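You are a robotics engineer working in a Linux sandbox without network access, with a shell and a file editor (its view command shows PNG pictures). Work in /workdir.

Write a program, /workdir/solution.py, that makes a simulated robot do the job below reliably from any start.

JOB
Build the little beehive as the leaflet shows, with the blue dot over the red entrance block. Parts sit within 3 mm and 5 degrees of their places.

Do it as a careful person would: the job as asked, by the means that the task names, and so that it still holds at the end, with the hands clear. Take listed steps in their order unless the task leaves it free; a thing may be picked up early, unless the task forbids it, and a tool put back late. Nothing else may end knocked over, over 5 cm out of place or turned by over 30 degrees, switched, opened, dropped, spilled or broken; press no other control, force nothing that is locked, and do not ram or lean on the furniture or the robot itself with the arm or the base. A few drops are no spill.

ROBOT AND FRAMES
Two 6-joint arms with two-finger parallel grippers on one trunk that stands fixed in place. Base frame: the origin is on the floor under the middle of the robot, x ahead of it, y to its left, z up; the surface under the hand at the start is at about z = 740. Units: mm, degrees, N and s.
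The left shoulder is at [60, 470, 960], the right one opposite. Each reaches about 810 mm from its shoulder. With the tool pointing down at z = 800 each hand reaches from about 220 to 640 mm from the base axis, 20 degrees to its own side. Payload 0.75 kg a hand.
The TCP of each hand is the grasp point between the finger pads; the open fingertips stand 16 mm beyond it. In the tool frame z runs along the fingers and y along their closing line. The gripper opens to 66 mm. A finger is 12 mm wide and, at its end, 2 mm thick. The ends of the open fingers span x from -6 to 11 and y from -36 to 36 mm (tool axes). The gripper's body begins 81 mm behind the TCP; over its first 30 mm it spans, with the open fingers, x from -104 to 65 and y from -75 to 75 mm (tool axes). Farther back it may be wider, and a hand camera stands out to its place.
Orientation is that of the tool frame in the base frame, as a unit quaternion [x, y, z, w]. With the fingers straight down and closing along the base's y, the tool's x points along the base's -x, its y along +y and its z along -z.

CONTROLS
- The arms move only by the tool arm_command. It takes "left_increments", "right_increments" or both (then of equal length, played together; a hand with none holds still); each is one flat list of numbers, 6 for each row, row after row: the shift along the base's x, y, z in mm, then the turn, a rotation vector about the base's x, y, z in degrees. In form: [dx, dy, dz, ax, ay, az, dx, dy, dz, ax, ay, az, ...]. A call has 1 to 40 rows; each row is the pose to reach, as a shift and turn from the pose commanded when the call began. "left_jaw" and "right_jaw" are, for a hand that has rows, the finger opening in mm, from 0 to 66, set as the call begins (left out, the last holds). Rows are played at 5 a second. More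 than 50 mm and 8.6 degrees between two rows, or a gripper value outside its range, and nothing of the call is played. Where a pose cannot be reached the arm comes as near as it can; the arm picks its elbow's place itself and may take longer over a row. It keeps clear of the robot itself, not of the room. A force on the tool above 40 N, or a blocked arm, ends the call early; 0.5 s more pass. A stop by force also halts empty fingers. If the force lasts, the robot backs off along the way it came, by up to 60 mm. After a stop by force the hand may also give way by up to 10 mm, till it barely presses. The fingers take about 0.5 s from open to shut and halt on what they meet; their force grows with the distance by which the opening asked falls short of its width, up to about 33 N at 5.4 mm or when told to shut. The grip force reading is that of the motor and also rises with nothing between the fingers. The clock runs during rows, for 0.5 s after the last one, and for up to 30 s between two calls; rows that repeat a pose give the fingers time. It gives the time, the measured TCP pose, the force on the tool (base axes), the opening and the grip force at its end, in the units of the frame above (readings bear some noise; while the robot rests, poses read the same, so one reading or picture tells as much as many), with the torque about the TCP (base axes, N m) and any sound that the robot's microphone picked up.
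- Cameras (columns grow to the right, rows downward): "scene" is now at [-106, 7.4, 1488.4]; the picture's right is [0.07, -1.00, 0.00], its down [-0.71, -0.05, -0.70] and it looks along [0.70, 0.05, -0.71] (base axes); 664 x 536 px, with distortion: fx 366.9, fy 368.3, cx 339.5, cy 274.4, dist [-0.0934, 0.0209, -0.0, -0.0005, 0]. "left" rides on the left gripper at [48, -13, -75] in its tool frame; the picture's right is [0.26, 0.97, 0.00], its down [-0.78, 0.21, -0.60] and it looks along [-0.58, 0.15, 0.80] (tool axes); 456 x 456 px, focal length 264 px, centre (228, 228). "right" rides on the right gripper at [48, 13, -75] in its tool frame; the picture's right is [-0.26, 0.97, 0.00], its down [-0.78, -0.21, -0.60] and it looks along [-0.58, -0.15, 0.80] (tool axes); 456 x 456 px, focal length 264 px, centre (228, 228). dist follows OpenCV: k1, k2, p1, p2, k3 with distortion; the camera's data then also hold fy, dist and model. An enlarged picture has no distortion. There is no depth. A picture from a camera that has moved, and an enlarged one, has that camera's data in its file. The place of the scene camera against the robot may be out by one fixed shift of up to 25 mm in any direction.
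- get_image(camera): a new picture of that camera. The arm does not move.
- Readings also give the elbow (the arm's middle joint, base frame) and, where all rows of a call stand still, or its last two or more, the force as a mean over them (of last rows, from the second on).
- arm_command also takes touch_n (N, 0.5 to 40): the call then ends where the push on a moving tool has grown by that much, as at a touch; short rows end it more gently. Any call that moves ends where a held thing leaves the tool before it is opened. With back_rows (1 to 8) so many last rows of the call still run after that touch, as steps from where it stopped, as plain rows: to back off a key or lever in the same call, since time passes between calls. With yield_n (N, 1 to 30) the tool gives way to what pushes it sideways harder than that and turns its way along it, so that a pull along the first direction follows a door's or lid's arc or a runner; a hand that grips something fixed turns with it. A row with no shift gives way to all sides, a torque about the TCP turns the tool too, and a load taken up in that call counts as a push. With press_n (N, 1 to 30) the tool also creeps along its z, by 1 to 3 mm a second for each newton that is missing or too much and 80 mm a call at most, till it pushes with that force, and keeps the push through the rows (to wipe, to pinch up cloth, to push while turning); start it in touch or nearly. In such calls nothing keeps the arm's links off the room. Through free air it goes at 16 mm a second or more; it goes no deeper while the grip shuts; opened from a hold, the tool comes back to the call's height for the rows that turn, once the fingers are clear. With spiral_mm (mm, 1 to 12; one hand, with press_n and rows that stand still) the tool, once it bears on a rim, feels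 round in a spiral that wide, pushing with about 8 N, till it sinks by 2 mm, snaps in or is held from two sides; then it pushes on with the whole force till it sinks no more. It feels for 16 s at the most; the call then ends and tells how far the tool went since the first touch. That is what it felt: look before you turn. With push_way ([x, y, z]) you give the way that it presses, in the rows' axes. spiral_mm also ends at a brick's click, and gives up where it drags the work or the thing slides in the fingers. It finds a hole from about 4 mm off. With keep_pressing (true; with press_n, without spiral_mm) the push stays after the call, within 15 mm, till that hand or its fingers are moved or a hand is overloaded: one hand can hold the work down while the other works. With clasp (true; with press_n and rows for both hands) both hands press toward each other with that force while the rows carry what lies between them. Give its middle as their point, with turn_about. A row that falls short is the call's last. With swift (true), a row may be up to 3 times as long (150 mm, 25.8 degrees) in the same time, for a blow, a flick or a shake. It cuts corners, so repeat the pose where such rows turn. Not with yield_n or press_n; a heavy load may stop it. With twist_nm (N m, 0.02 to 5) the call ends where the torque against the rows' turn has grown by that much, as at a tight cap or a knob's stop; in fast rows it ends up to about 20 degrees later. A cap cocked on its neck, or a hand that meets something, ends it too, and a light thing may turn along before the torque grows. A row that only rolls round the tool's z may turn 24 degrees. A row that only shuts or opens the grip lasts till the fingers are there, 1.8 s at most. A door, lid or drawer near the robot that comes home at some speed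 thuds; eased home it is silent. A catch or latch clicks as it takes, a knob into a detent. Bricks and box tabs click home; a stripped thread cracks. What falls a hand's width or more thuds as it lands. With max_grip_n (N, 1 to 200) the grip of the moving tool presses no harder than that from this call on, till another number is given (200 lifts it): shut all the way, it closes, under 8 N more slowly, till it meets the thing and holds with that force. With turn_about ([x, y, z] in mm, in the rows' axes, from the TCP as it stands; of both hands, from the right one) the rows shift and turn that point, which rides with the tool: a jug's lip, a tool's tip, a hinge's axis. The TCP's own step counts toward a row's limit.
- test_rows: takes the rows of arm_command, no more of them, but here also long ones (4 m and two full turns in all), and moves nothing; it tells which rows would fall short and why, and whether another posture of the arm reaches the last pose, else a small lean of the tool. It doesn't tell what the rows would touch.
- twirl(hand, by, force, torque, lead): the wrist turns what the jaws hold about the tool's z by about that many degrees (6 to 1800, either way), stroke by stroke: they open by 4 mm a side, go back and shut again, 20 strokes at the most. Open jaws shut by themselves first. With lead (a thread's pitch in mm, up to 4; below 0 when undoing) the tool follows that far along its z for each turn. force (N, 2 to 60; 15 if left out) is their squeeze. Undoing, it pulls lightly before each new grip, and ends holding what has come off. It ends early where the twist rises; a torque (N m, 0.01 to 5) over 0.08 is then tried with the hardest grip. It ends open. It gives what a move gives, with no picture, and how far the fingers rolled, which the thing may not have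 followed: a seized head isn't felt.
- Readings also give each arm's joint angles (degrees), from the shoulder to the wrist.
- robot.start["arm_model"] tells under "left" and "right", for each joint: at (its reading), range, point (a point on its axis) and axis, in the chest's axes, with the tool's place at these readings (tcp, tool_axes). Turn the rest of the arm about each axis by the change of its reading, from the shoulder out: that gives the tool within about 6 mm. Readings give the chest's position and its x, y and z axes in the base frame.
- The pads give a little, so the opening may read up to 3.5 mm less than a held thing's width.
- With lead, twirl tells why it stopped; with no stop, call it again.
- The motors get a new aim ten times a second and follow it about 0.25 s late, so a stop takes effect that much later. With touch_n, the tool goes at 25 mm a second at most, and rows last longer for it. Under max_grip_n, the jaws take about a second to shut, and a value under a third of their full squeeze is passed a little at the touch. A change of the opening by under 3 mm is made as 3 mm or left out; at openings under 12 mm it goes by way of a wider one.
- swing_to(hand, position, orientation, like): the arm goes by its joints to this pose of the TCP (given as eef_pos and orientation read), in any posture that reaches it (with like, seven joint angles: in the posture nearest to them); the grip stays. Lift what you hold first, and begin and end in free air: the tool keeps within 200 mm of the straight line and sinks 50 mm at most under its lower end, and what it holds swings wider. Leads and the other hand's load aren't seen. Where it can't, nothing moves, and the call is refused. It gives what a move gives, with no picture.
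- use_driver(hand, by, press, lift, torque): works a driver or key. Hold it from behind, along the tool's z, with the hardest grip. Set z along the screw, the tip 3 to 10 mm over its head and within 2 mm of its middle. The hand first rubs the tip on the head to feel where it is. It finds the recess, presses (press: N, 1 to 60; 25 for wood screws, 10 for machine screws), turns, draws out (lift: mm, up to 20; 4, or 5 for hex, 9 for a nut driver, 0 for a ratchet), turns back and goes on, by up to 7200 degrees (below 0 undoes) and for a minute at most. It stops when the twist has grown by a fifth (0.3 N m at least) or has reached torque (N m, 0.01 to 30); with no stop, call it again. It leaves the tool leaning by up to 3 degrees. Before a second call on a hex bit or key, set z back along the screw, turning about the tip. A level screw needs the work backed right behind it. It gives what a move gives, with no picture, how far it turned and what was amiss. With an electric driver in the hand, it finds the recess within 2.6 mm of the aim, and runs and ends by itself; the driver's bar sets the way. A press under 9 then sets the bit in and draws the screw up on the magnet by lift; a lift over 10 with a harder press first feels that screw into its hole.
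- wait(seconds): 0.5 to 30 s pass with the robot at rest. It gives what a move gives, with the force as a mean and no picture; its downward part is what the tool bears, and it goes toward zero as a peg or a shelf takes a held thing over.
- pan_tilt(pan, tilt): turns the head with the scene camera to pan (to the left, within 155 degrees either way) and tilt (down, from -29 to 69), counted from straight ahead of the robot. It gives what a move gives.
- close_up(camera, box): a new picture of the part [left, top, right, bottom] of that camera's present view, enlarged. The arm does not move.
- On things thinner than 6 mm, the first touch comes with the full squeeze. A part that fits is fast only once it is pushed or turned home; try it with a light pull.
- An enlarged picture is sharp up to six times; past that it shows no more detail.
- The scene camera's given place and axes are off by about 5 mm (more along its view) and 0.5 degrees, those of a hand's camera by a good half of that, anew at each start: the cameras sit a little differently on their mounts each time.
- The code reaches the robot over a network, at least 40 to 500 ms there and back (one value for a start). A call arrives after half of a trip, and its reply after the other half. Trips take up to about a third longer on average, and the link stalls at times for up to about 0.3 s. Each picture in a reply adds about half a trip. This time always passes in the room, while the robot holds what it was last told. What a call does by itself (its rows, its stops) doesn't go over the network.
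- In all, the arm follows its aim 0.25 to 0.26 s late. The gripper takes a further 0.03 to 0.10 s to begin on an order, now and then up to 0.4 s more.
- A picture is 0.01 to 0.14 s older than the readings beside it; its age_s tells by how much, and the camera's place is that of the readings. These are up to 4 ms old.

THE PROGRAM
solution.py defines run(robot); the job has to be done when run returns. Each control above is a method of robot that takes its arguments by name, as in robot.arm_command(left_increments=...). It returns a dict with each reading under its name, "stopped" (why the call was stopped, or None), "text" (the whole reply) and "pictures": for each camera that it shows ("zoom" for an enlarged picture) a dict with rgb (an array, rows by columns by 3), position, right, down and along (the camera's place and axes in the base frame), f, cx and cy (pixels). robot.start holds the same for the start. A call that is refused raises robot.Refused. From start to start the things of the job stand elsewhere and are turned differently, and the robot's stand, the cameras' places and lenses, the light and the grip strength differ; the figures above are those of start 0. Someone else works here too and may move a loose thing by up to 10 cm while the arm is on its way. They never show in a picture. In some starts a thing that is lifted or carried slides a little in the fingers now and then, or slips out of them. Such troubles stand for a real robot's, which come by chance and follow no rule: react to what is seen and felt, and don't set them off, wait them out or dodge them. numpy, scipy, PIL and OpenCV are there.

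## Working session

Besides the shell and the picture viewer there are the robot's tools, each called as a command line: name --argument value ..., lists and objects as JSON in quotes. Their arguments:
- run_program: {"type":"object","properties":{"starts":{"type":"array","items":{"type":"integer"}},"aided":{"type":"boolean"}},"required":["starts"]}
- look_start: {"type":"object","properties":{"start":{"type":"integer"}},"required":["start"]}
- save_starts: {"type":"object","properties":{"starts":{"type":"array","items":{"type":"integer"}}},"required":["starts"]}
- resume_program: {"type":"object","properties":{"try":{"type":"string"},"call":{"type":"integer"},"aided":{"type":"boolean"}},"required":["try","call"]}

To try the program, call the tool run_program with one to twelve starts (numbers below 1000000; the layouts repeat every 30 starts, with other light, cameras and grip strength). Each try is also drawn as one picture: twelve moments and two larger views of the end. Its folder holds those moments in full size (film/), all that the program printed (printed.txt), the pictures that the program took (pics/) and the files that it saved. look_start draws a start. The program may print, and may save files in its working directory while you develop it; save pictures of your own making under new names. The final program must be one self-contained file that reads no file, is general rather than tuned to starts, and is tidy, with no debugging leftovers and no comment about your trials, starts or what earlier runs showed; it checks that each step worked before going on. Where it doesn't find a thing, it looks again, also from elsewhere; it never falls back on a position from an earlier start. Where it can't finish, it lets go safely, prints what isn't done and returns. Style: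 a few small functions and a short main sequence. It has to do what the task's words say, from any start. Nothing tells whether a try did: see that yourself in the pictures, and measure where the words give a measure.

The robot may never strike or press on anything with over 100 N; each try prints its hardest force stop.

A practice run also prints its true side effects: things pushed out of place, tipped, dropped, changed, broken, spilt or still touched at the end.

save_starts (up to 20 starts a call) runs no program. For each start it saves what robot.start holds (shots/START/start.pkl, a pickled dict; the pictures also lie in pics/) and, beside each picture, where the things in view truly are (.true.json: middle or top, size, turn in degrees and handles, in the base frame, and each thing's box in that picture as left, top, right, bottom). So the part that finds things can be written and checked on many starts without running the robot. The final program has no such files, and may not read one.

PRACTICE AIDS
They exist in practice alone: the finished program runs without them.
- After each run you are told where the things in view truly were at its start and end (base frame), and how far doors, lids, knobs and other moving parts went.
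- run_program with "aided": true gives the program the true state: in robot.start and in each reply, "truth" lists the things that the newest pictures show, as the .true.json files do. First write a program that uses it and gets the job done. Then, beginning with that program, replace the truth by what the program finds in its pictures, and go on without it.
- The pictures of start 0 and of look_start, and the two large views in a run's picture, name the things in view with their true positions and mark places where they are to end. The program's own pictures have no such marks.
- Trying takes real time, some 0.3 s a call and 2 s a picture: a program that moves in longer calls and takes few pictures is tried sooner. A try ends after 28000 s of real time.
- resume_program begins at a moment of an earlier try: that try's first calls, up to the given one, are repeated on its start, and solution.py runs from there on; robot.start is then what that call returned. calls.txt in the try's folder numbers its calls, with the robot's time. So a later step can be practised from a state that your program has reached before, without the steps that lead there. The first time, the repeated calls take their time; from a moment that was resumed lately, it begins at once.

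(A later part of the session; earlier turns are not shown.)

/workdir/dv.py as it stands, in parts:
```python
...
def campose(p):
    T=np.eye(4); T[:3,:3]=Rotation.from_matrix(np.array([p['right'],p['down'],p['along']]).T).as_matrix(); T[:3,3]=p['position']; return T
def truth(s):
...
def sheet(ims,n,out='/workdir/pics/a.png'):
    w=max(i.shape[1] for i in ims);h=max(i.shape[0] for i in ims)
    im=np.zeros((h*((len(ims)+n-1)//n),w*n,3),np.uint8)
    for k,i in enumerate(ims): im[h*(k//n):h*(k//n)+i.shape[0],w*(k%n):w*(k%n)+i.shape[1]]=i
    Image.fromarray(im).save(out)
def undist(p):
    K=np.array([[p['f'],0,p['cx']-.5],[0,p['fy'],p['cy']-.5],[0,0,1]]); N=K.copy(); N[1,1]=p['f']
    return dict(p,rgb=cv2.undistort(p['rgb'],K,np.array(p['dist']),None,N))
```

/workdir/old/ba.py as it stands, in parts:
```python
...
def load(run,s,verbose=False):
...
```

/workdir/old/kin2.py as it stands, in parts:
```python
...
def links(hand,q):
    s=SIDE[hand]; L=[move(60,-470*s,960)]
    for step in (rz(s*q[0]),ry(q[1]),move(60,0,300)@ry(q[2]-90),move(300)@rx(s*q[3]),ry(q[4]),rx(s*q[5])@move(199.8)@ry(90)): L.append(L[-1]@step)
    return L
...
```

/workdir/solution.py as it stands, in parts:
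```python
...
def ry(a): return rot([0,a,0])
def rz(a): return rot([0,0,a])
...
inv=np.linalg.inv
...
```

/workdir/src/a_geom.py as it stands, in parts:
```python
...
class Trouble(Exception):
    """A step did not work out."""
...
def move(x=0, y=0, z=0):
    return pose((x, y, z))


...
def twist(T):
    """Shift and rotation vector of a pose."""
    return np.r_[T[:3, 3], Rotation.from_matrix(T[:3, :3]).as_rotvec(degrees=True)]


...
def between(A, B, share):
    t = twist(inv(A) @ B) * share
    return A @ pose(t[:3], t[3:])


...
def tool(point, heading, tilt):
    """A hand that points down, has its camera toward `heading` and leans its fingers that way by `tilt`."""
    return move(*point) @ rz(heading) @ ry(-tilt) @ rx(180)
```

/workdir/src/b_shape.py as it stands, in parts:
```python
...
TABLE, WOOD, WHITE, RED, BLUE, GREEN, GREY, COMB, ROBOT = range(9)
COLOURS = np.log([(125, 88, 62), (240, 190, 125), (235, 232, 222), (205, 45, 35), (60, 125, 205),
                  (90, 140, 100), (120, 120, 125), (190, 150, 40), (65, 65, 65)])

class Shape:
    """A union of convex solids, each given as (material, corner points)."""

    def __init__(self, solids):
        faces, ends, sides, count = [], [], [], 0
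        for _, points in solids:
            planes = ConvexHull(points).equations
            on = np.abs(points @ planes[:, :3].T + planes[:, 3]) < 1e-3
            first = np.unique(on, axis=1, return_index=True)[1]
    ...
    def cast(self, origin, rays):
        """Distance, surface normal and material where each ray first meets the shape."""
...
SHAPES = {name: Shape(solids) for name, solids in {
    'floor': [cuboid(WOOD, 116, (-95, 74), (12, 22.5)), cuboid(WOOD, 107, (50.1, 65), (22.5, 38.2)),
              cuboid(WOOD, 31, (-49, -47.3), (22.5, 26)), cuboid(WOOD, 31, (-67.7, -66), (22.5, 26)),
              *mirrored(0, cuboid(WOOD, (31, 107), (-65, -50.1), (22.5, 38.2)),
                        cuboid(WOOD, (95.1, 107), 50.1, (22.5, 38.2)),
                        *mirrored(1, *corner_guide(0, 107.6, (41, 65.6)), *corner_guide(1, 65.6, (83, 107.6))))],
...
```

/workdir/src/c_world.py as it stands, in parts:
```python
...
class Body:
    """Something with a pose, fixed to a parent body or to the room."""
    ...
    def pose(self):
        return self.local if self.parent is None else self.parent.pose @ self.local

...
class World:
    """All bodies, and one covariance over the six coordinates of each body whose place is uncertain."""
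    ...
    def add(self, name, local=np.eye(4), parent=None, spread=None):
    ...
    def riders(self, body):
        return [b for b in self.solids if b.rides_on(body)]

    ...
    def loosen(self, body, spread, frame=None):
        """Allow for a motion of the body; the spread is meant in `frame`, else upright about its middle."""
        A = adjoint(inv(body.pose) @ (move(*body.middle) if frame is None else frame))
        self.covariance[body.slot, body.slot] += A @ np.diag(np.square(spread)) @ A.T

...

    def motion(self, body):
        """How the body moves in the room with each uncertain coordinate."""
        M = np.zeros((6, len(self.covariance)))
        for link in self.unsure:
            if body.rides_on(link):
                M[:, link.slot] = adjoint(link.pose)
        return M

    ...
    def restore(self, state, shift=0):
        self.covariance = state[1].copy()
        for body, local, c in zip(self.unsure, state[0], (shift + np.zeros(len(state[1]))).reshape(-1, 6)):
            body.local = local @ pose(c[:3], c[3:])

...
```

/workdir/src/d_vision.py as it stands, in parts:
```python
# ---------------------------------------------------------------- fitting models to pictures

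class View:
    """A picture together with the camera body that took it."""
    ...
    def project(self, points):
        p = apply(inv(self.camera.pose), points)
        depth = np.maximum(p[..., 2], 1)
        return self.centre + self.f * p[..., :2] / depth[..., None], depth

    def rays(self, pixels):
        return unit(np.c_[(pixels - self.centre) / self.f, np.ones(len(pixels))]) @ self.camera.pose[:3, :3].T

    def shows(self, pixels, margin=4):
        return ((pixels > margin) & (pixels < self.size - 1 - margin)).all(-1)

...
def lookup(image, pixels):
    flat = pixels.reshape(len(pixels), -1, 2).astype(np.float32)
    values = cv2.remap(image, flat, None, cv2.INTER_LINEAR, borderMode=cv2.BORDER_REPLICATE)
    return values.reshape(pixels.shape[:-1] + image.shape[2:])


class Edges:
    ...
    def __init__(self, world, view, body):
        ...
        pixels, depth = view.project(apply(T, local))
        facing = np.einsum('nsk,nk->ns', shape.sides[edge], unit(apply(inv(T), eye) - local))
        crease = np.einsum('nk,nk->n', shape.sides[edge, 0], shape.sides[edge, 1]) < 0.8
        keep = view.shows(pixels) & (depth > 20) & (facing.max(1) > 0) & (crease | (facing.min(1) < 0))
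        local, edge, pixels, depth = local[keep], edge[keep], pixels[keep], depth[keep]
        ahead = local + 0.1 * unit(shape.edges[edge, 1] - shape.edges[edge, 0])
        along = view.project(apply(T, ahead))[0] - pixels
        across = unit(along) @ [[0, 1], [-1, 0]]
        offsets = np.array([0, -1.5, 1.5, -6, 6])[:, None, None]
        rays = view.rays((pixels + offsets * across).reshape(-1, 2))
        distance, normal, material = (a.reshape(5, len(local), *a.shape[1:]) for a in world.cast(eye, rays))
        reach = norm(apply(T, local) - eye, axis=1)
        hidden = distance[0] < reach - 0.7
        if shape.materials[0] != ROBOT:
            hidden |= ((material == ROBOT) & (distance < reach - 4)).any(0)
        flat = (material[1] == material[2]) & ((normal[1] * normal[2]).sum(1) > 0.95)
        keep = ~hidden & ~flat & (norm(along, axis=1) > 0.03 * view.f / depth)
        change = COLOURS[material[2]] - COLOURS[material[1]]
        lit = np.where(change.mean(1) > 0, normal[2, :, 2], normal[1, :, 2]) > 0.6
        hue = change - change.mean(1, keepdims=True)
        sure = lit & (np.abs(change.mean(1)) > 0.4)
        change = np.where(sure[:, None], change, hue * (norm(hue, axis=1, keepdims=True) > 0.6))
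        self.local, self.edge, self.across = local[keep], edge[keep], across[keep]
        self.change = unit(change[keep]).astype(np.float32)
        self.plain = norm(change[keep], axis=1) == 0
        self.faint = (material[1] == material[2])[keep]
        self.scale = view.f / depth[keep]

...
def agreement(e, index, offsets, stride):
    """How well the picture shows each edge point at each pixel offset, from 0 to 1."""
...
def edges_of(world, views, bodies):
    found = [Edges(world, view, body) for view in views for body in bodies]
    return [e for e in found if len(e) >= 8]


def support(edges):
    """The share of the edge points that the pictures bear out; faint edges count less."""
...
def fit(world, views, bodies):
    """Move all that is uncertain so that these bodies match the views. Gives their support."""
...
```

```bash
cd /workdir && python - <<'E'
s=open('src/b_shape.py').read()
a=s.index('COLOURS ='); b=s.index('class Shape')
s=s[:a]+'''COLOURS = np.log([(136, 108, 86), (233, 185, 132), (228, 216, 204), (187, 76, 66), (75, 113, 165),
                  (105, 135, 110), (113, 108, 102), (140, 108, 53), (69, 68, 69)])


'''+s[b:]
open('src/b_shape.py','w').write(s)
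s=open('src/d_vision.py').read()
s=s.replace("keepdims=True) > 0.6))","keepdims=True) > 0.38))")
open('src/d_vision.py','w').write(s)
E
cat > src/e_arm.py <<'E'
# ---------------------------------------------------------------- cameras and arms

class Camera:
    def __init__(self, robot, name, body):
        self.robot, self.name, self.body = robot, name, body
        self.whole = View(robot.start['pictures'][name], body)
        self.bend = np.array(robot.start['pictures'][name].get('dist', (0, 0))[:2])

    def view(self, points=None, margin=25):
        """A new picture, enlarged to these points; None where they lie outside of it."""
        whole, middle, share = self.whole, self.whole.size / 2, 1
        if points is not None:
            pixels, depth = whole.project(points)
            r2 = np.minimum(((pixels - whole.centre) ** 2).sum(1, keepdims=True) / whole.f ** 2, 2)
            pixels = whole.centre + (pixels - whole.centre) * (1 + self.bend[0] * r2 + self.bend[1] * r2 ** 2)
            seen = whole.shows(pixels) & (depth > 20)
            if not seen.any():
                return None
            rim = (margin * whole.f / depth)[seen, None]
            low, high = (pixels[seen] - rim).min(0), (pixels[seen] + rim).max(0)
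            middle, share = (low + high) / 2, np.clip(((high - low) / whole.size).max(), 1 / 6, 1)
        size = np.round(share * whole.size)
        corner = np.clip(np.round(middle - size / 2), 0, whole.size - size)
        reply = self.robot.close_up(camera=self.name, box=[int(n) for n in (*corner, *corner + size)])
        return View(reply['pictures']['zoom'], self.body)


Link = namedtuple('Link', 'name mount axis limits error')
LINKS = [Link('shoulder', move(), (0, 0, 1), (-150, 150), 1.0), Link('upper arm', move(), (0, 1, 0), (-70, 66), 0.6),
         Link('forearm', move(60, 0, 300) @ ry(-90), (0, 1, 0), (28, 160), 0.7),
         Link('cuff', move(300), (1, 0, 0), (-150, 150), 2.5), Link('wrist', move(), (0, 1, 0), (18, 121), 1.8),
         Link('palm', move(199.8) @ ry(90), (0, 0, 1), (-170, 170), 2.8)]
AXES, LIMITS = np.array([k.axis for k in LINKS]), np.array([k.limits for k in LINKS])
CAMERA_MOUNTS = {'left': pose((48.58, -12.22, -74.89), (-31.136, -23.987, 72.418)),
                 'right': pose((47.95, 13.60, -74.32), (-25.702, -33.395, 100.821))}
WIDE = 66


def link_poses(base, angles):
    poses = [base]
    for link, turn in zip(LINKS, AXES * angles[:, None]):
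        poses.append(poses[-1] @ link.mount @ pose(turn=turn))
    return poses[1:]


def angles_for(base, T):
    """The joint angles that give the tool this pose; the arm is stretched where it is too far."""
    T = inv(base) @ T
    wrist = T[:3, 3] - 199.8 * T[:3, 2]
    span, upper = norm(wrist), np.hypot(60, 300)
    heading, slope = np.degrees([np.arctan2(wrist[1], wrist[0]), np.arcsin(wrist[2] / span)])
    rise, fall = (np.degrees(np.arccos(min(1, (a * a + span * span - b * b) / (2 * a * span))))
                  for a, b in ((upper, 300), (300, upper)))
    second = np.degrees(np.arctan2(300, 60)) - slope - rise
    M = (ry(slope - fall) @ rz(-heading) @ T @ ry(-90))[:3, :3]
    hand = np.arctan2(M[1, 0], -M[2, 0]), np.arccos(np.clip(M[0, 0], -1, 1)), np.arctan2(M[0, 1], M[0, 2])
    return np.r_[heading, second, 90 - second - slope + fall, np.degrees(hand)]


def fingers_at(T, opening):
    return [(SHAPES[name + side], T @ move(y=sign * opening / 2))
            for name in ('finger', 'knuckle') for side, sign in (('+', 1), ('-', -1))]


class Arm:
    """One arm. Its joint angles are always meant as the motors read them."""

    def __init__(self, robot, world, name):
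        self.robot, self.world, self.name, self.side = robot, world, name, 1 if name == 'left' else -1
        self.nominal = move(60, 470 * self.side, 960)
        self.base = world.add('base', self.nominal, None, (4, 4, 2.5, 0.3, 0.3, 0))
        self.links = []
        for link in LINKS:
            parent = self.links[-1] if self.links else self.base
            self.links.append(world.add(link.name, link.mount, parent, np.r_[0, 0, 0, link.axis] * link.error))
        self.hand = world.add('hand', parent=self.links[-1], spread=np.zeros(6))
        self.fingers = [world.add(name, parent=self.hand) for name in ('finger+', 'finger-', 'knuckle+', 'knuckle-')]
        self.camera = Camera(robot, name, world.add('eye', CAMERA_MOUNTS[name], self.hand, (2, 2, 3.5, 0.3, 0.3, 0.3)))
        self.rest = angles_for(self.nominal, tool((290, 520 * self.side, 1090), 180, 0))
        self.angles, self.command, self.way = np.zeros(6), self.rest, np.zeros(6)
        self.sag, self.friction = np.array([0, -1, -0.45, 0, 0, 0]), np.array([0.33, 0.55, 0.45, 0.15, 0.1, 0.3])
        self.load, self.jaw = None, WIDE
        self.read(robot.start)

    def read(self, reply):
        turn = Rotation.from_quat(reply[self.name + '_orientation']).as_rotvec(degrees=True)
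        angles = angles_for(self.nominal, pose(reply[self.name + '_eef_pos'], turn))
        for link, turn in zip(self.links, AXES * (angles - self.angles)[:, None]):
            link.local = link.local @ pose(turn=turn)
        self.world.fade(self.hand, np.exp(-norm(angles - self.angles) / 30 - 0.03), (0.5, 0.5, 0.5, 0.17, 0.17, 0.17))
        self.angles, self.opening = angles, reply[self.name + '_opening']
        for finger, (_, T) in zip(self.fingers, fingers_at(np.eye(4), self.opening)):
            finger.local = T

    def calibration(self):
        """The arm's base, the errors of its joint readings and what is left over at the hand."""
        errors = [twist(inv(link.mount @ pose(turn=turn)) @ body.local)[3:] @ link.axis
                  for link, body, turn in zip(LINKS, self.links, AXES * self.angles[:, None])]
        return self.base.local, np.array(errors), self.hand.local

    def swing_to_rest(self):
        T = link_poses(self.nominal, self.rest)[-1]
        like = np.insert(self.rest * np.where([1, 0, 0, 1, 0, 1], -self.side, 1), 2, 0)
        self.way, self.command = np.sign(self.rest - self.angles), self.rest
        self.read(self.robot.swing_to(hand=self.name, position=T[:3, 3].tolist(), like=like.tolist(),
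                                      orientation=Rotation.from_matrix(T[:3, :3]).as_quat().tolist()))

    def send(self, commands, **options):
        for first in range(0, len(commands), 40):
            start, rows = link_poses(self.nominal, self.command)[-1], []
            for self.command in commands[first:first + 40]:
                T = link_poses(self.nominal, self.command)[-1]
                rows += [*(T - start)[:3, 3], *twist(T @ inv(start))[3:]]
            reply = self.robot.arm_command(**{self.name + '_increments': np.array(rows).tolist()}, **options)
            self.read(reply)
            if reply['stopped']:
                self.command = self.angles + self.sag
                raise Trouble(f'the {self.name} arm was stopped: {reply["stopped"]}')

    def play(self, path):
        """Follow a list of joint angles, leading each joint by its sag and its friction."""
        before, old_way, commands = self.angles, self.way, []
        for last, angles in zip([before, *path], path):
            self.way = np.where(np.abs(angles - last) > 0.01, np.sign(angles - last), self.way)
            commands.append(angles + self.sag + self.way * self.friction)
        self.send(commands + commands[-1:])
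        moved, late = np.abs(self.angles - before) > 0.06, path[-1] - self.angles
        turned = moved & (self.way == -old_way) & (np.abs(self.angles - before).max() < 3)
        learnt = np.clip(self.friction + 0.35 * turned * self.way * late, 0.02, 1.2) - self.friction
        self.friction, self.sag = self.friction + learnt, self.sag + late - self.way * learnt

    def grip(self, jaw):
        self.jaw = jaw
        self.send([self.command] * 4, **{self.name + '_jaw': float(jaw)})


E
python - <<'E'
s=open('/workdir/src/c_world.py').read()
s=s.replace('''    def motion(self''','''    def fade(self, body, kept, spread):
        """Keep only a share of a body's small error, and let a new one of this spread take its place."""
        body.local = between(np.eye(4), body.local, kept)
        self.covariance[body.slot] *= kept
        self.covariance[:, body.slot] *= kept
        self.loosen(body, np.sqrt(1 - kept ** 2) * np.array(spread), body.pose)

    def motion(self''')
open('/workdir/src/c_world.py','w').write(s)
import pickle
L=pickle.load(open('/workdir/runs/007_start2/log.pkl','rb'))
for n,name,kw,r,cmd in L[4:12]:
    for c,p in r['pictures'].items(): print(name,kw,{k:(v if k!='rgb' else v.shape) for k,v in p.items()}, list(r.keys()))
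E
```

```text
get_image {'camera': 'scene'} {'position': array([-1.1180e+02,  1.0000e-01,  1.4802e+03]), 'right': array([ 0.0012, -1.    ,  0.    ]), 'down': array([-0.7669, -0.0009, -0.6418]), 'along': array([ 6.418e-01,  7.000e-04, -7.669e-01]), 'f': 307.6, 'cx': 339.5, 'cy': 274.4, 'fy': 308.7, 'dist': array([-0.0934,  0.0209, -0.    , -0.0005,  0.    ]), 'model': 'radial', 'age_s': 0.099, 'rgb': (536, 664, 3)} ['stopped', 'text', 'taken', 'truth', 'pictures']
close_up {'camera': 'scene', 'box': [311, 211, 415, 295]} {'position': array([-1.1180e+02,  1.0000e-01,  1.4802e+03]), 'right': array([ 0.0012, -1.    ,  0.    ]), 'down': array([-0.7669, -0.0009, -0.6418]), 'along': array([ 6.418e-01,  7.000e-04, -7.669e-01]), 'f': 1947.1, 'cx': 181.3, 'cy': 404.5, 'age_s': 0.094, 'rgb': (536, 664, 3)} ['stopped', 'text', '6.33 times; it has an f, cx and cy of its own', 'truth', 'pictures']
close_up {'camera': 'scene', 'box': [320, 277, 409, 348]} {'position': array([-1.1180e+02,  1.0000e-01,  1.4802e+03]), 'right': array([ 0.0012, -1.    ,  0.    ]), 'down': array([-0.7669, -0.0009, -0.6418]), 'along': array([ 6.418e-01,  7.000e-04, -7.669e-01]), 'f': 2274.7, 'cx': 144.5, 'cy': -15.2, 'age_s': 0.085, 'rgb': (536, 664, 3)} ['stopped', 'text', '7.39 times; it has an f, cx and cy of its own', 'truth', 'pictures']
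close_up {'camera': 'scene', 'box': [431, 238, 502, 296]} {'position': array([-1.1180e+02,  1.0000e-01,  1.4802e+03]), 'right': array([ 0.0012, -1.    ,  0.    ]), 'down': array([-0.7669, -0.0009, -0.6418]), 'along': array([ 6.418e-01,  7.000e-04, -7.669e-01]), 'f': 2731.3, 'cx': -820.0, 'cy': 335.5, 'age_s': 0.096, 'rgb': (536, 664, 3)} ['stopped', 'text', '8.88 times; it has an f, cx and cy of its own', 'truth', 'pictures']
close_up {'camera': 'scene', 'box': [363, 224, 433, 281]} {'position': array([-1.1180e+02,  1.0000e-01,  1.4802e+03]), 'right': array([ 0.0012, -1.    ,  0.    ]), 'down': array([-0.7669, -0.0009, -0.6418]), 'along': array([ 6.418e-01,  7.000e-04, -7.669e-01]), 'f': 2870.9, 'cx': -219.2, 'cy': 474.0, 'age_s': 0.087, 'rgb': (536, 664, 3)} ['stopped', 'text', '9.33 times; it has an f, cx and cy of its own', 'truth', 'pictures']
get_image {'camera': 'right'} {'position': array([ 490.2, -265.4, 1044.4]), 'right': array([ 0.8715, -0.4326, -0.2312]), 'down': array([-0.4903, -0.7537, -0.4376]), 'along': array([ 0.015 ,  0.4947, -0.869 ]), 'f': 264.3, 'cx': 228.0, 'cy': 228.0, 'age_s': 0.077, 'rgb': (456, 456, 3)} ['stopped', 'text', 'taken', 'truth', 'pictures']
close_up {'camera': 'right', 'box': [114, 50, 342, 278]} {'position': array([ 490.2, -265.4, 1044.4]), 'right': array([ 0.8715, -0.4326, -0.2312]), 'down': array([-0.4903, -0.7537, -0.4376]), 'along': array([ 0.015 ,  0.4947, -0.869 ]), 'f': 528.7, 'cx': 228.0, 'cy': 356.0, 'age_s': 0.104, 'rgb': (456, 456, 3)} ['stopped', 'text', '2.00 times; it has an f, cx and cy of its own', 'truth', 'pictures']
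```

```bash
cd /workdir && cat > src/f_find.py <<'E'
# ---------------------------------------------------------------- finding things anywhere on the table

CELL = 6
AREA = np.stack(np.meshgrid(np.arange(140, 900, CELL), np.arange(-680, 740, CELL), indexing='ij'), -1)
NOWHERE = move(z=-5000)


def area_pixels(view, height):
    return view.project(np.dstack([AREA, np.full(AREA.shape[:2], TABLE_Z + height)]))[0]


def colour_labels(view):
    """For each pixel the material nearest to its colour, judged against the colour of the table."""
    def nearest(colours, table):
        costs = [(colours - c).var(-1) + 0.03 * (colours - c).mean(-1) ** 2 for c in COLOURS - COLOURS[TABLE] + table]
        return np.argmin(costs, axis=0).astype(np.uint8)

    colours, pixels = np.log(view.smooth), area_pixels(view, 0)[15:-30, 30:-20]
    samples, table = lookup(colours, pixels)[view.shows(pixels)], COLOURS[TABLE]
    for _ in range(4):
        table = np.median(np.vstack([samples[nearest(samples, table) == TABLE], table]), axis=0)
    return nearest(colours, table)


def likely_spots(world, view, body, count=4):
    """Places where a patch of the body's colour and size shows that no other body accounts for."""
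    own = [b.shape.materials[0] for b in world.riders(body)]
    pixels = area_pixels(view, body.shape.middle[2])
    mask = lookup(np.isin(colour_labels(view), own).astype(np.float32), pixels) * view.shows(pixels)
    mask[mask > 0] *= world.cast(view.camera.pose[:3, 3], view.rays(pixels[mask > 0]))[2] == TABLE
    size = body.shape.radius / CELL
    heat = cv2.GaussianBlur(mask, (0, 0), 0.35 * size) - 0.8 * cv2.GaussianBlur(mask, (0, 0), 0.9 * size)
    least = max(0.02, 0.3 * heat.max())
    for _ in range(count):
        if heat.max() > least:
            spot = AREA[np.unravel_index(heat.argmax(), heat.shape)]
            heat[norm(AREA - spot, axis=2) < 0.8 * body.shape.radius] = 0
            yield spot


def slide(world, view, body, T, half=16):
    """Slide the body over the table from pose T to where its edges agree best with the view."""
    world.put(body, T)
    edges = edges_of(world, [view], world.riders(body))
    (pixel,), (depth,) = view.project([body.middle])
    stride = np.clip(np.round(0.6 * body.shape.radius * view.f / depth / half), 1, 9)
    grid = stride * np.stack(np.meshgrid(*[np.arange(-half, half + 1)] * 2), -1)
    every = slice(None, None, 1 + sum(map(len, edges)) // 130)
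    scores = np.vstack([np.zeros((3, *grid.shape[:2]))] + [agreement(e, every, grid, stride) for e in edges]).mean(0)
    ray, eye = view.rays(pixel + grid.reshape(-1, 2)[[scores.argmax()]])[0], view.camera.pose[:3, 3]
    return scores.max(), move(*eye + ray * (body.middle - eye)[2] / min(ray[2], -0.1) - body.middle) @ T


def best_fit(world, views, body, guesses, spread):
    """Fit the body from each guess and keep the best. Gives its support."""
    start, results = world.state(), []
    for T in guesses:
        world.restore(start)
        world.put(body, T, body.parent)
        world.loosen(body, spread)
        results.append((fit(world, views, world.riders(body)), world.state()))
    borne, state = max(results, key=lambda result: result[0], default=(0, start))
    world.restore(state)
    return borne


def locate(world, view, body, stances):
    """Search the whole view for the body, resting on the table in one of these stances. Gives its support."""
    world.put(body, NOWHERE)
    spots = list(likely_spots(world, view, body))
    guesses = [slide(world, view, body, move(*spot, TABLE_Z) @ rz(yaw) @ stance)
               for spot in spots for stance in stances for yaw in range(0, 360, 10)]
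    guesses.sort(key=lambda guess: -guess[0])
    return best_fit(world, [view], body, [T for _, T in guesses[:6]], (8, 8, 0.1, 0, 0, 5))


E
cat > tfind.py <<'E'
exec(open('dv.py').read())
for s in range(int(sys.argv[1]),30,2):
    st=pickle.load(open(f'shots/{s}/start.pkl','rb')); p=undist(st['pictures']['scene'])
    w=World(); cam=w.add('cam',campose(p),None,(10,10,14,.6,.6,.6)); w.add('trunk'); rb=type('R',(),dict(start=st)); A=[Arm(rb,w,n) for n in ('left','right')]
    B={n:w.add(n,NOWHERE,None,np.zeros(6)) for n in 'roof box rack floor board feeder block leaflet'.split()}
    w.add('screen',move(100,0,12)@ry(3),B['rack'],(.5,1,.1,0,2,.5))
    for x in range(-100,61,40): w.add('frame',move(x,0,12),B['rack'],(.5,1,.1,0,.5,.5))
    v=View(p,cam); t=time.time(); TR=dict(truth(s)); out=[]
    for n,b in B.items():
        sup=locate(w,v,b,[np.eye(4)]); e=gap(TR[n],b.pose) if n in TR else (-1,-1)
        out.append(f"{n} {sup:.2f} {e[0]:.0f}/{e[1]:.0f}{' ***' if e[0]>40 or 10<e[1]<170 else ''}")
    print(s,round(time.time()-t),' | '.join(out),flush=True)
E
(python tfind.py 0 > o1.txt 2>&1 &); timeout 570 python tfind.py 1 > o2.txt 2>&1; cat o1.txt o2.txt
```

```text
0 28 roof 0.46 18/0 | box 0.75 26/180 | rack 0.34 517/124 *** | floor 0.47 30/0 | board 0.78 32/0 | feeder 0.61 35/179 | block 0.00 109/123 *** | leaflet 0.52 -1/-1
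2 30 roof 0.54 24/180 | box 0.64 26/1 | rack 0.49 586/126 *** | floor 0.63 27/0 | board 0.80 29/179 | feeder 0.57 35/0 | block 0.53 28/178 | leaflet 0.64 708/88 ***
4 30 roof 0.36 11/0 | box 0.37 417/167 *** | rack 0.19 318/38 *** | floor 0.25 316/66 *** | board 0.65 647/52 *** | feeder 0.68 15/1 | block 0.45 11/179 | leaflet 0.71 -1/-1
6 29 roof 0.15 542/170 *** | box 0.73 13/0 | rack 0.56 516/136 *** | floor 0.63 10/0 | board 0.74 8/180 | feeder 0.61 5/179 | block 0.04 75/76 *** | leaflet 0.68 -1/-1
8 31 roof 0.41 28/180 | box 0.76 27/180 | rack 0.24 273/107 *** | floor 0.54 25/1 | board 0.79 24/0 | feeder 0.60 23/180 | block 0.46 24/0 | leaflet 0.48 438/180 ***
10 30 roof 0.48 4/180 | box 0.81 6/0 | rack 0.28 236/99 *** | floor 0.57 6/1 | board 0.81 7/0 | feeder 0.63 62/60 *** | block 0.45 5/180 | leaflet 0.83 784/89 ***
12 32 roof 0.48 8/0 | box 0.64 7/0 | rack 0.28 78/3 *** | floor 0.35 16/180 | board 0.69 3/1 | feeder 0.61 5/0 | block 0.49 4/1 | leaflet 0.66 4/1
14 32 roof 0.43 22/0 | box 0.26 436/88 *** | rack 0.28 35/0 | floor 0.55 33/0 | board 0.70 33/1 | feeder 0.56 38/180 | block 0.45 36/7 | leaflet 0.38 325/6 ***
16 31 roof 0.46 29/179 | box 0.29 512/90 *** | rack 0.46 263/107 *** | floor 0.54 38/1 | board 0.82 37/0 | feeder 0.68 40/1 | block 0.44 36/4 | leaflet 0.49 771/92 ***
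18 31 roof 0.49 17/1 | box 0.66 18/0 | rack 0.33 64/3 *** | floor 0.29 286/2 *** | board 0.44 764/2 *** | feeder 0.51 17/180 | block 0.47 19/180 | leaflet 0.54 1038/130 ***
20 30 roof 0.51 17/179 | box 0.31 48/91 *** | rack 0.28 234/66 *** | floor 0.25 291/9 *** | board 0.58 286/6 *** | feeder 0.54 9/2 | block 0.44 13/179 | leaflet 0.74 -1/-1
22 31 roof 0.59 21/180 | box 0.33 457/127 *** | rack 0.28 96/3 *** | floor 0.51 21/1 | board 0.74 19/180 | feeder 0.62 21/0 | block 0.46 19/178 | leaflet 0.69 -1/-1
24 32 roof 0.47 15/179 | box 0.57 21/0 | rack 0.24 92/102 *** | floor 0.29 975/45 *** | board 0.77 14/1 | feeder 0.72 15/179 | block 0.48 14/0 | leaflet 0.58 -1/-1
26 32 roof 0.37 20/1 | box 0.65 22/1 | rack 0.41 651/102 *** | floor 0.55 17/1 | board 0.83 13/1 | feeder 0.69 14/0 | block 0.47 13/179 | leaflet 0.54 24/1
1 30 roof 0.32 20/1 | box 0.25 639/9 *** | rack 0.36 305/87 *** | floor 0.51 14/1 | board 0.81 16/0 | feeder 0.53 19/179 | block 0.47 14/175 | leaflet 0.36 662/146 ***
3 31 roof 0.50 31/1 | box 0.62 34/0 | rack 0.42 542/134 *** | floor 0.56 32/0 | board 0.80 31/0 | feeder 0.58 33/179 | block 0.52 32/180 | leaflet 0.80 -1/-1
5 30 roof 0.46 14/180 | box 0.51 281/176 *** | rack 0.31 729/126 *** | floor 0.30 268/164 *** | board 0.46 174/176 *** | feeder 0.62 20/0 | block 0.43 10/6 | leaflet 0.40 790/39 ***
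7 30 roof 0.13 567/84 *** | box 0.74 14/179 | rack 0.36 54/2 *** | floor 0.33 235/98 *** | board 0.36 771/85 *** | feeder 0.61 15/179 | block 0.52 11/3 | leaflet 0.58 14/3
9 31 roof 0.51 14/179 | box 0.72 13/0 | rack 0.41 541/102 *** | floor 0.64 14/0 | board 0.85 13/0 | feeder 0.63 13/0 | block 0.49 12/0 | leaflet 0.73 -1/-1
11 28 roof 0.30 6/1 | box 0.36 461/165 *** | rack 0.72 18/0 | floor 0.44 16/2 | board 0.83 19/0 | feeder 0.11 637/109 *** | block 0.40 17/178 | leaflet 0.67 -1/-1
13 32 roof 0.50 23/0 | box 0.63 22/1 | rack 0.32 632/59 *** | floor 0.59 18/0 | board 0.84 19/180 | feeder 0.55 19/1 | block 0.49 19/176 | leaflet 0.67 -1/-1
15 31 roof 0.11 112/3 *** | box 0.54 465/92 *** | rack 0.64 20/0 | floor 0.64 21/0 | board 0.79 21/180 | feeder 0.68 24/1 | block 0.00 -1/-1 | leaflet 0.65 991/173 ***
17 31 roof 0.36 21/179 | box 0.83 26/180 | rack 0.29 262/124 *** | floor 0.51 26/0 | board 0.78 24/1 | feeder 0.62 26/180 | block 0.36 26/176 | leaflet 0.69 -1/-1
19 31 roof 0.52 19/180 | box 0.64 22/0 | rack 0.38 265/103 *** | floor 0.49 26/0 | board 0.81 25/0 | feeder 0.66 26/1 | block 0.46 28/171 | leaflet 0.67 840/178 ***
21 31 roof 0.46 22/179 | box 0.66 30/1 | rack 0.74 33/1 | floor 0.56 32/0 | board 0.81 34/180 | feeder 0.71 35/179 | block 0.50 32/1 | leaflet 0.58 -1/-1
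23 29 roof 0.41 28/0 | box 0.65 29/1 | rack 0.40 255/89 *** | floor 0.21 265/89 *** | board 0.68 313/92 *** | feeder 0.62 35/0 | block 0.41 29/177 | leaflet 0.62 44/3 ***
25 32 roof 0.55 16/180 | box 0.62 19/0 | rack 0.36 27/170 | floor 0.53 16/0 | board 0.75 15/1 | feeder 0.60 17/0 | block 0.51 16/1 | leaflet 0.58 -1/-1
27 32 roof 0.49 12/0 | box 0.68 16/0 | rack 0.21 113/94 *** | floor 0.29 302/179 *** | board 0.48 272/85 *** | feeder 0.40 57/106 *** | block 0.48 18/179 | leaflet 0.65 696/88 ***
29 31 roof 0.36 20/179 | box 0.27 587/151 *** | rack 0.53 536/130 *** | floor 0.57 18/0 | board 0.81 16/179 | feeder 0.68 11/180 | block 0.45 14/8 | leaflet 0.63 -1/-1
```

```bash
cd /workdir && cat > tl.py <<'E'
exec(open('dv.py').read())
PAL=np.array([(110,70,40),(255,190,110),(255,255,255),(255,0,0),(0,80,255),(0,200,0),(140,140,160),(220,220,0),(0,0,0)],np.uint8)
ims=[]
for s in (0,5,17,23,18,24):
    st=pickle.load(open(f'shots/{s}/start.pkl','rb')); p=undist(st['pictures']['scene'])
    v=View(p,Body('c',campose(p),None)); ims+= [v.rgb[100:400],PAL[colour_labels(v)][100:400]]
sheet(ims,2)
E
python tl.py
```

```text
(no output)
```

View /workdir/pics/a.png

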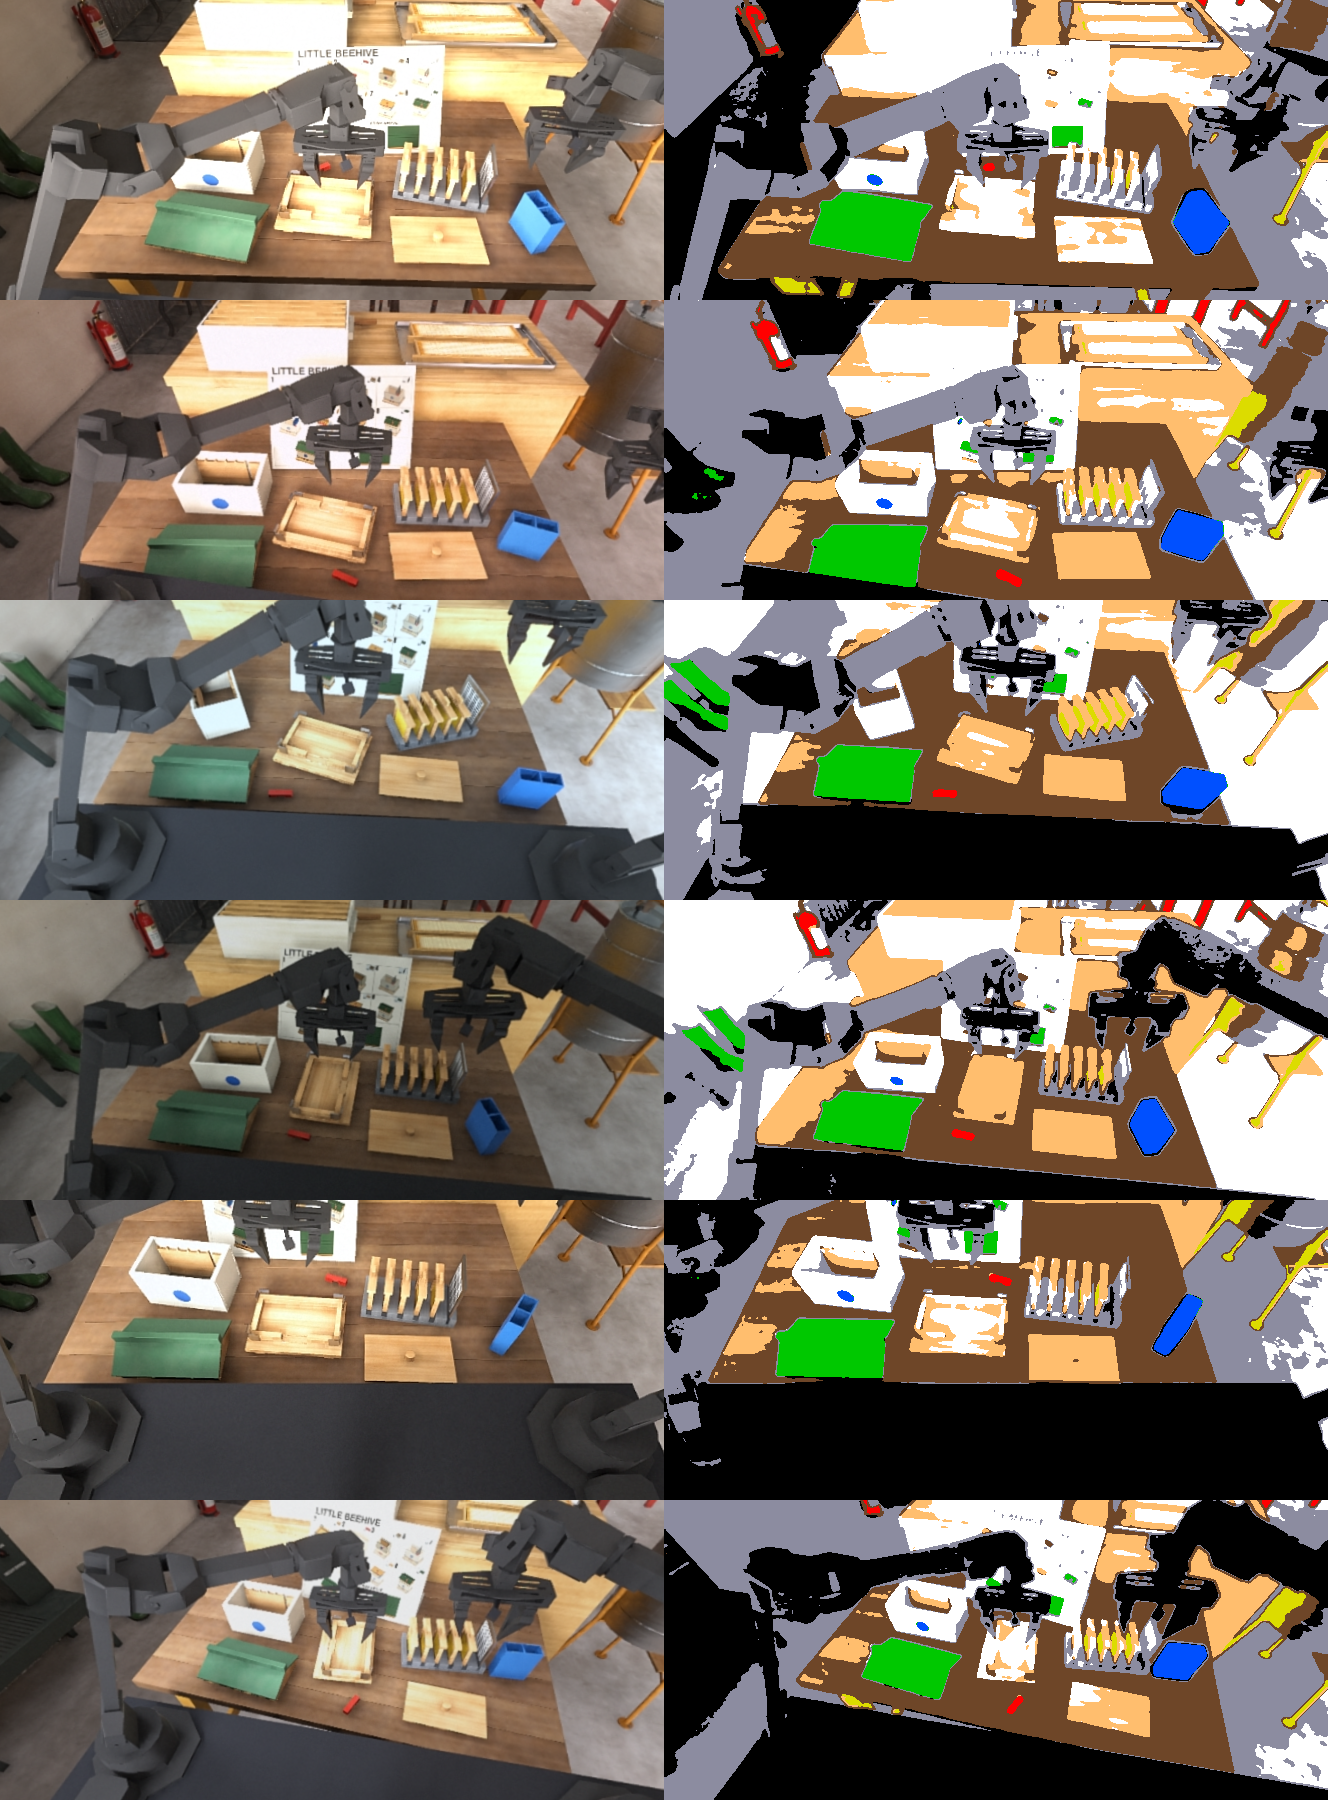

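```bash
cd /workdir && python - <<'E'
s=open('src/d_vision.py').read()
s=s.replace("[0, -1.5, 1.5, -6, 6]","[0, -1.5, 1.5, -4, 4]")
s=s.replace("        self.faint = (material[1] == material[2])[keep]\n","        self.faint, self.beside = (material[1] == material[2])[keep], material[3:, keep]\n")
open('src/d_vision.py','w').write(s)
E
cat > src/f_find.py <<'E'
# ---------------------------------------------------------------- finding things anywhere on the table

CELL = 6
AREA = np.stack(np.meshgrid(np.arange(140, 900, CELL), np.arange(-680, 740, CELL), indexing='ij'), -1)
NOWHERE = move(z=-5000)
LOOKS_LIKE = np.eye(len(COLOURS), dtype=np.float32)
LOOKS_LIKE[[WOOD, WHITE, GREY, GREY, COMB, COMB, COMB], [WHITE, GREY, ROBOT, WHITE, ROBOT, TABLE, WOOD]] = 0.8, *[0.5] * 6


def area_pixels(view, height):
    return view.project(np.dstack([AREA, np.full(AREA.shape[:2], TABLE_Z + height)]))[0]


def colour_labels(view):
    """For each pixel the material nearest to its colour, judged against the colour of the table."""
    def nearest(colours, table):
        costs = [(colours - c).var(-1) + 0.03 * (colours - c).mean(-1) ** 2 for c in COLOURS - COLOURS[TABLE] + table]
        return np.argmin(costs, axis=0).astype(np.uint8)

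    colours, pixels = np.log(view.smooth), area_pixels(view, 0)[15:-30, 30:-20]
    samples, table = lookup(colours, pixels)[view.shows(pixels)], COLOURS[TABLE]
    for _ in range(4):
        table = np.median(np.vstack([samples[nearest(samples, table) == TABLE], table]), axis=0)
    return nearest(colours, table)


def table_top(view, labels):
    """Which cells of the area lie within the outline of the table."""
    pixels = area_pixels(view, 0)
    bare = np.uint8((lookup(np.float32(labels == TABLE), pixels) > 0.5) & view.shows(pixels))
    _, patches, stats, _ = cv2.connectedComponentsWithStats(cv2.morphologyEx(bare, cv2.MORPH_OPEN, np.ones((5, 5))))
    cells = cv2.findNonZero(np.uint8((patches > 0) & (stats[patches, cv2.CC_STAT_AREA] > 300)))
    return np.zeros_like(bare) if cells is None else cv2.fillConvexPoly(np.zeros_like(bare), cv2.convexHull(cells), 1)


def likely_spots(world, view, labels, body, count=5):
    """Places where a patch of the body's colour and size shows that no other body accounts for."""
    likeness = LOOKS_LIKE[[b.shape.materials[0] for b in world.riders(body)]].max(0)
    pixels = area_pixels(view, body.shape.middle[2])
    mask = lookup(likeness[labels], pixels) * view.shows(pixels) * table_top(view, labels)
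    mask[mask > 0] *= world.cast(view.camera.pose[:3, 3], view.rays(pixels[mask > 0]))[2] == TABLE
    size = body.shape.radius / CELL
    heat = cv2.GaussianBlur(mask, (0, 0), 0.4 * size) - 0.7 * cv2.GaussianBlur(mask, (0, 0), 0.8 * size)
    least = max(0.02, 0.3 * heat.max())
    for _ in range(count):
        if heat.max() > least:
            spot = AREA[np.unravel_index(heat.argmax(), heat.shape)]
            heat[norm(AREA - spot, axis=2) < 0.8 * body.shape.radius] = 0
            yield spot


def rating(edges, labels, offsets=np.zeros((1, 1, 2)), stride=1):
    """How well the picture shows these edges and the colours beside them, at each pixel offset."""
    count = sum(map(len, edges))
    every, scores = slice(None, None, 1 + count * offsets.size // 300000), [np.zeros((1, *offsets.shape[:2]))]
    for e in edges:
        scores.append(agreement(e, every, offsets, stride))
        for side, material in zip((-4, 4), e.beside):
            where = (e.pixels() + side * e.across)[every, None, None] + offsets + 0.5
            u, v = np.moveaxis(np.clip(where, 0, e.view.size - 1).astype(int), -1, 0)
            scores[-1] += 0.25 * LOOKS_LIKE[material[every, None, None], labels[v, u]]
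    return np.vstack(scores).mean(0) * count / (count + 25)


def slide(world, view, labels, body, T, half=14):
    """Slide the body over the table from pose T to where it agrees best with the view."""
    world.put(body, T)
    (pixel,), (depth,) = view.project([body.middle])
    stride = np.clip(np.round(0.6 * body.shape.radius * view.f / depth / half), 1, 9)
    grid = stride * np.stack(np.meshgrid(*[np.arange(-half, half + 1)] * 2), -1)
    scores = rating(edges_of(world, [view], world.riders(body)), labels, grid, stride)
    ray, eye = view.rays(pixel + grid.reshape(-1, 2)[[scores.argmax()]])[0], view.camera.pose[:3, 3]
    return scores.max(), move(*eye + ray * (body.middle - eye)[2] / min(ray[2], -0.1) - body.middle) @ T


def best_fit(world, views, body, guesses, spread, labels=None):
    """Fit the body from each guess and keep the best. Gives its support."""
    start = world.state()
    results = [(0, 0, start)]
    for T in guesses:
        world.restore(start)
        world.put(body, T, body.parent)
        world.loosen(body, spread)
        borne = fit(world, views, world.riders(body))
        looks = 0 if labels is None else rating(edges_of(world, views, world.riders(body)), labels).item()
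        results.append((borne + 2 * looks, borne, world.state()))
    _, borne, state = max(results, key=lambda result: result[0])
    world.restore(state)
    return borne


def locate(world, view, body, stances):
    """Search the whole view for the body, resting on the table in one of these stances. Gives its support."""
    world.put(body, NOWHERE)
    labels = colour_labels(view)
    guesses = [move(*spot, TABLE_Z) @ rz(yaw) @ stance for spot in likely_spots(world, view, labels, body)
               for stance in stances for yaw in range(0, 360, 12)]
    for kept in (16, 6):
        slid = sorted((slide(world, view, labels, body, T) for T in guesses), key=lambda guess: -guess[0])
        guesses = [T for _, T in slid[:kept]]
    return best_fit(world, [view], body, guesses, (8, 8, 0.1, 0, 0, 5), labels)


E
sed -i "s/'roof box rack floor board feeder block leaflet'/'roof feeder leaflet box rack floor board block'/" tfind.py
(python tfind.py 0 > o1.txt 2>&1 &); timeout 575 python tfind.py 1 > o2.txt 2>&1; cat o1.txt o2.txt
```

```text
0 40 roof 0.46 17/179 | feeder 0.62 19/179 | leaflet 0.51 -1/-1 | box 0.74 19/179 | rack 0.69 22/0 | floor 0.48 19/0 | board 0.78 20/180 | block 0.00 105/57 ***
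2 40 roof 0.54 11/0 | feeder 0.56 18/179 | leaflet 0.61 676/87 *** | box 0.64 15/1 | rack 0.71 15/1 | floor 0.67 14/1 | board 0.82 15/180 | block 0.48 12/1
4 40 roof 0.36 10/180 | feeder 0.67 16/179 | leaflet 0.68 -1/-1 | box 0.69 12/1 | rack 0.45 369/6 *** | floor 0.62 11/1 | board 0.79 12/0 | block 0.49 11/180
6 40 roof 0.55 17/1 | feeder 0.61 15/0 | leaflet 0.63 -1/-1 | box 0.73 17/0 | rack 0.63 17/0 | floor 0.62 18/0 | board 0.76 15/1 | block 0.00 53/28 ***
8 39 roof 0.42 7/180 | feeder 0.60 13/0 | leaflet 0.64 10/0 | box 0.68 11/180 | rack 0.61 12/1 | floor 0.54 11/1 | board 0.79 11/180 | block 0.41 9/179
10 39 roof 0.48 6/0 | feeder 0.62 19/32 *** | leaflet 0.80 792/89 *** | box 0.80 7/0 | rack 0.61 4/1 | floor 0.58 5/0 | board 0.81 5/0 | block 0.45 6/0
12 38 roof 0.43 9/180 | feeder 0.62 12/179 | leaflet 0.65 9/1 | box 0.62 11/179 | rack 0.66 9/0 | floor 0.55 9/0 | board 0.78 8/1 | block 0.46 7/175
14 43 roof 0.44 18/180 | feeder 0.57 28/179 | leaflet 0.59 35/4 | box 0.65 19/1 | rack 0.63 22/0 | floor 0.56 19/0 | board 0.81 19/0 | block 0.46 18/3
16 42 roof 0.45 20/180 | feeder 0.66 22/178 | leaflet 0.44 807/88 *** | box 0.65 500/164 *** | rack 0.57 27/0 | floor 0.54 28/1 | board 0.82 26/179 | block 0.44 26/179
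18 43 roof 0.49 17/179 | feeder 0.51 14/1 | leaflet 0.76 18/1 | box 0.69 18/1 | rack 0.70 18/0 | floor 0.55 18/0 | board 0.86 17/180 | block 0.47 16/177
20 39 roof 0.51 3/1 | feeder 0.55 3/2 | leaflet 0.65 -1/-1 | box 0.63 6/0 | rack 0.65 7/1 | floor 0.59 7/0 | board 0.80 5/180 | block 0.45 8/179
22 39 roof 0.59 19/179 | feeder 0.60 23/180 | leaflet 0.65 -1/-1 | box 0.31 471/140 *** | rack 0.65 19/0 | floor 0.53 20/1 | board 0.78 17/180 | block 0.46 18/179
24 39 roof 0.46 21/180 | feeder 0.72 24/179 | leaflet 0.52 -1/-1 | box 0.58 33/0 | rack 0.58 35/1 | floor 0.59 34/1 | board 0.78 32/180 | block 0.48 30/178
26 40 roof 0.37 17/0 | feeder 0.70 12/180 | leaflet 0.54 22/2 | box 0.65 16/179 | rack 0.64 13/0 | floor 0.56 16/0 | board 0.80 14/1 | block 0.47 13/179
1 41 roof 0.53 11/180 | feeder 0.53 12/180 | leaflet 0.56 668/87 *** | box 0.26 540/101 *** | rack 0.65 17/1 | floor 0.54 16/1 | board 0.86 16/180 | block 0.47 14/179
3 41 roof 0.50 30/1 | feeder 0.60 45/3 *** | leaflet 0.61 -1/-1 | box 0.61 38/0 | rack 0.68 43/1 *** | floor 0.56 38/1 | board 0.80 39/1 | block 0.49 35/174
5 40 roof 0.46 14/180 | feeder 0.68 18/180 | leaflet 0.62 19/0 | box 0.63 16/180 | rack 0.66 19/0 | floor 0.56 17/1 | board 0.77 17/179 | block 0.45 16/179
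7 40 roof 0.52 7/1 | feeder 0.60 10/1 | leaflet 0.50 10/1 | box 0.70 5/179 | rack 0.67 7/0 | floor 0.58 3/0 | board 0.79 5/0 | block 0.53 4/2
9 37 roof 0.51 23/180 | feeder 0.61 24/179 | leaflet 0.64 -1/-1 | box 0.71 22/0 | rack 0.68 23/0 | floor 0.64 24/0 | board 0.58 49/1 *** | block 0.48 21/2
11 38 roof 0.47 6/180 | feeder 0.24 89/11 *** | leaflet 0.61 -1/-1 | box 0.66 11/1 | rack 0.71 12/1 | floor 0.61 12/0 | board 0.82 12/180 | block 0.39 12/3
13 38 roof 0.50 34/0 | feeder 0.30 22/76 *** | leaflet 0.68 -1/-1 | box 0.63 37/179 | rack 0.69 37/0 | floor 0.59 36/0 | board 0.84 37/0 | block 0.50 36/1
15 40 roof 0.49 15/179 | feeder 0.66 24/1 | leaflet 0.55 23/3 | box 0.72 15/0 | rack 0.64 17/0 | floor 0.66 17/0 | board 0.83 18/0 | block 0.00 -1/-1
17 44 roof 0.35 21/180 | feeder 0.63 17/0 | leaflet 0.67 -1/-1 | box 0.84 16/180 | rack 0.57 14/1 | floor 0.57 15/0 | board 0.79 14/1 | block 0.37 18/3
19 41 roof 0.49 14/1 | feeder 0.65 18/180 | leaflet 0.49 21/2 | box 0.65 15/0 | rack 0.61 15/0 | floor 0.55 17/1 | board 0.85 17/180 | block 0.43 17/8
21 42 roof 0.46 19/1 | feeder 0.68 30/1 | leaflet 0.65 -1/-1 | box 0.66 13/1 | rack 0.75 20/1 | floor 0.57 17/0 | board 0.81 19/180 | block 0.50 15/179
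23 40 roof 0.41 28/180 | feeder 0.61 31/179 | leaflet 0.60 39/2 | box 0.64 29/1 | rack 0.62 30/0 | floor 0.51 29/1 | board 0.81 31/0 | block 0.35 29/169 ***
25 38 roof 0.54 23/1 | feeder 0.57 27/0 | leaflet 0.58 -1/-1 | box 0.51 477/178 *** | rack 0.63 28/1 | floor 0.53 28/1 | board 0.78 28/0 | block 0.52 27/180
27 38 roof 0.49 11/0 | feeder 0.55 17/0 | leaflet 0.55 18/3 | box 0.66 11/0 | rack 0.68 12/0 | floor 0.54 11/0 | board 0.83 12/0 | block 0.49 12/0
```

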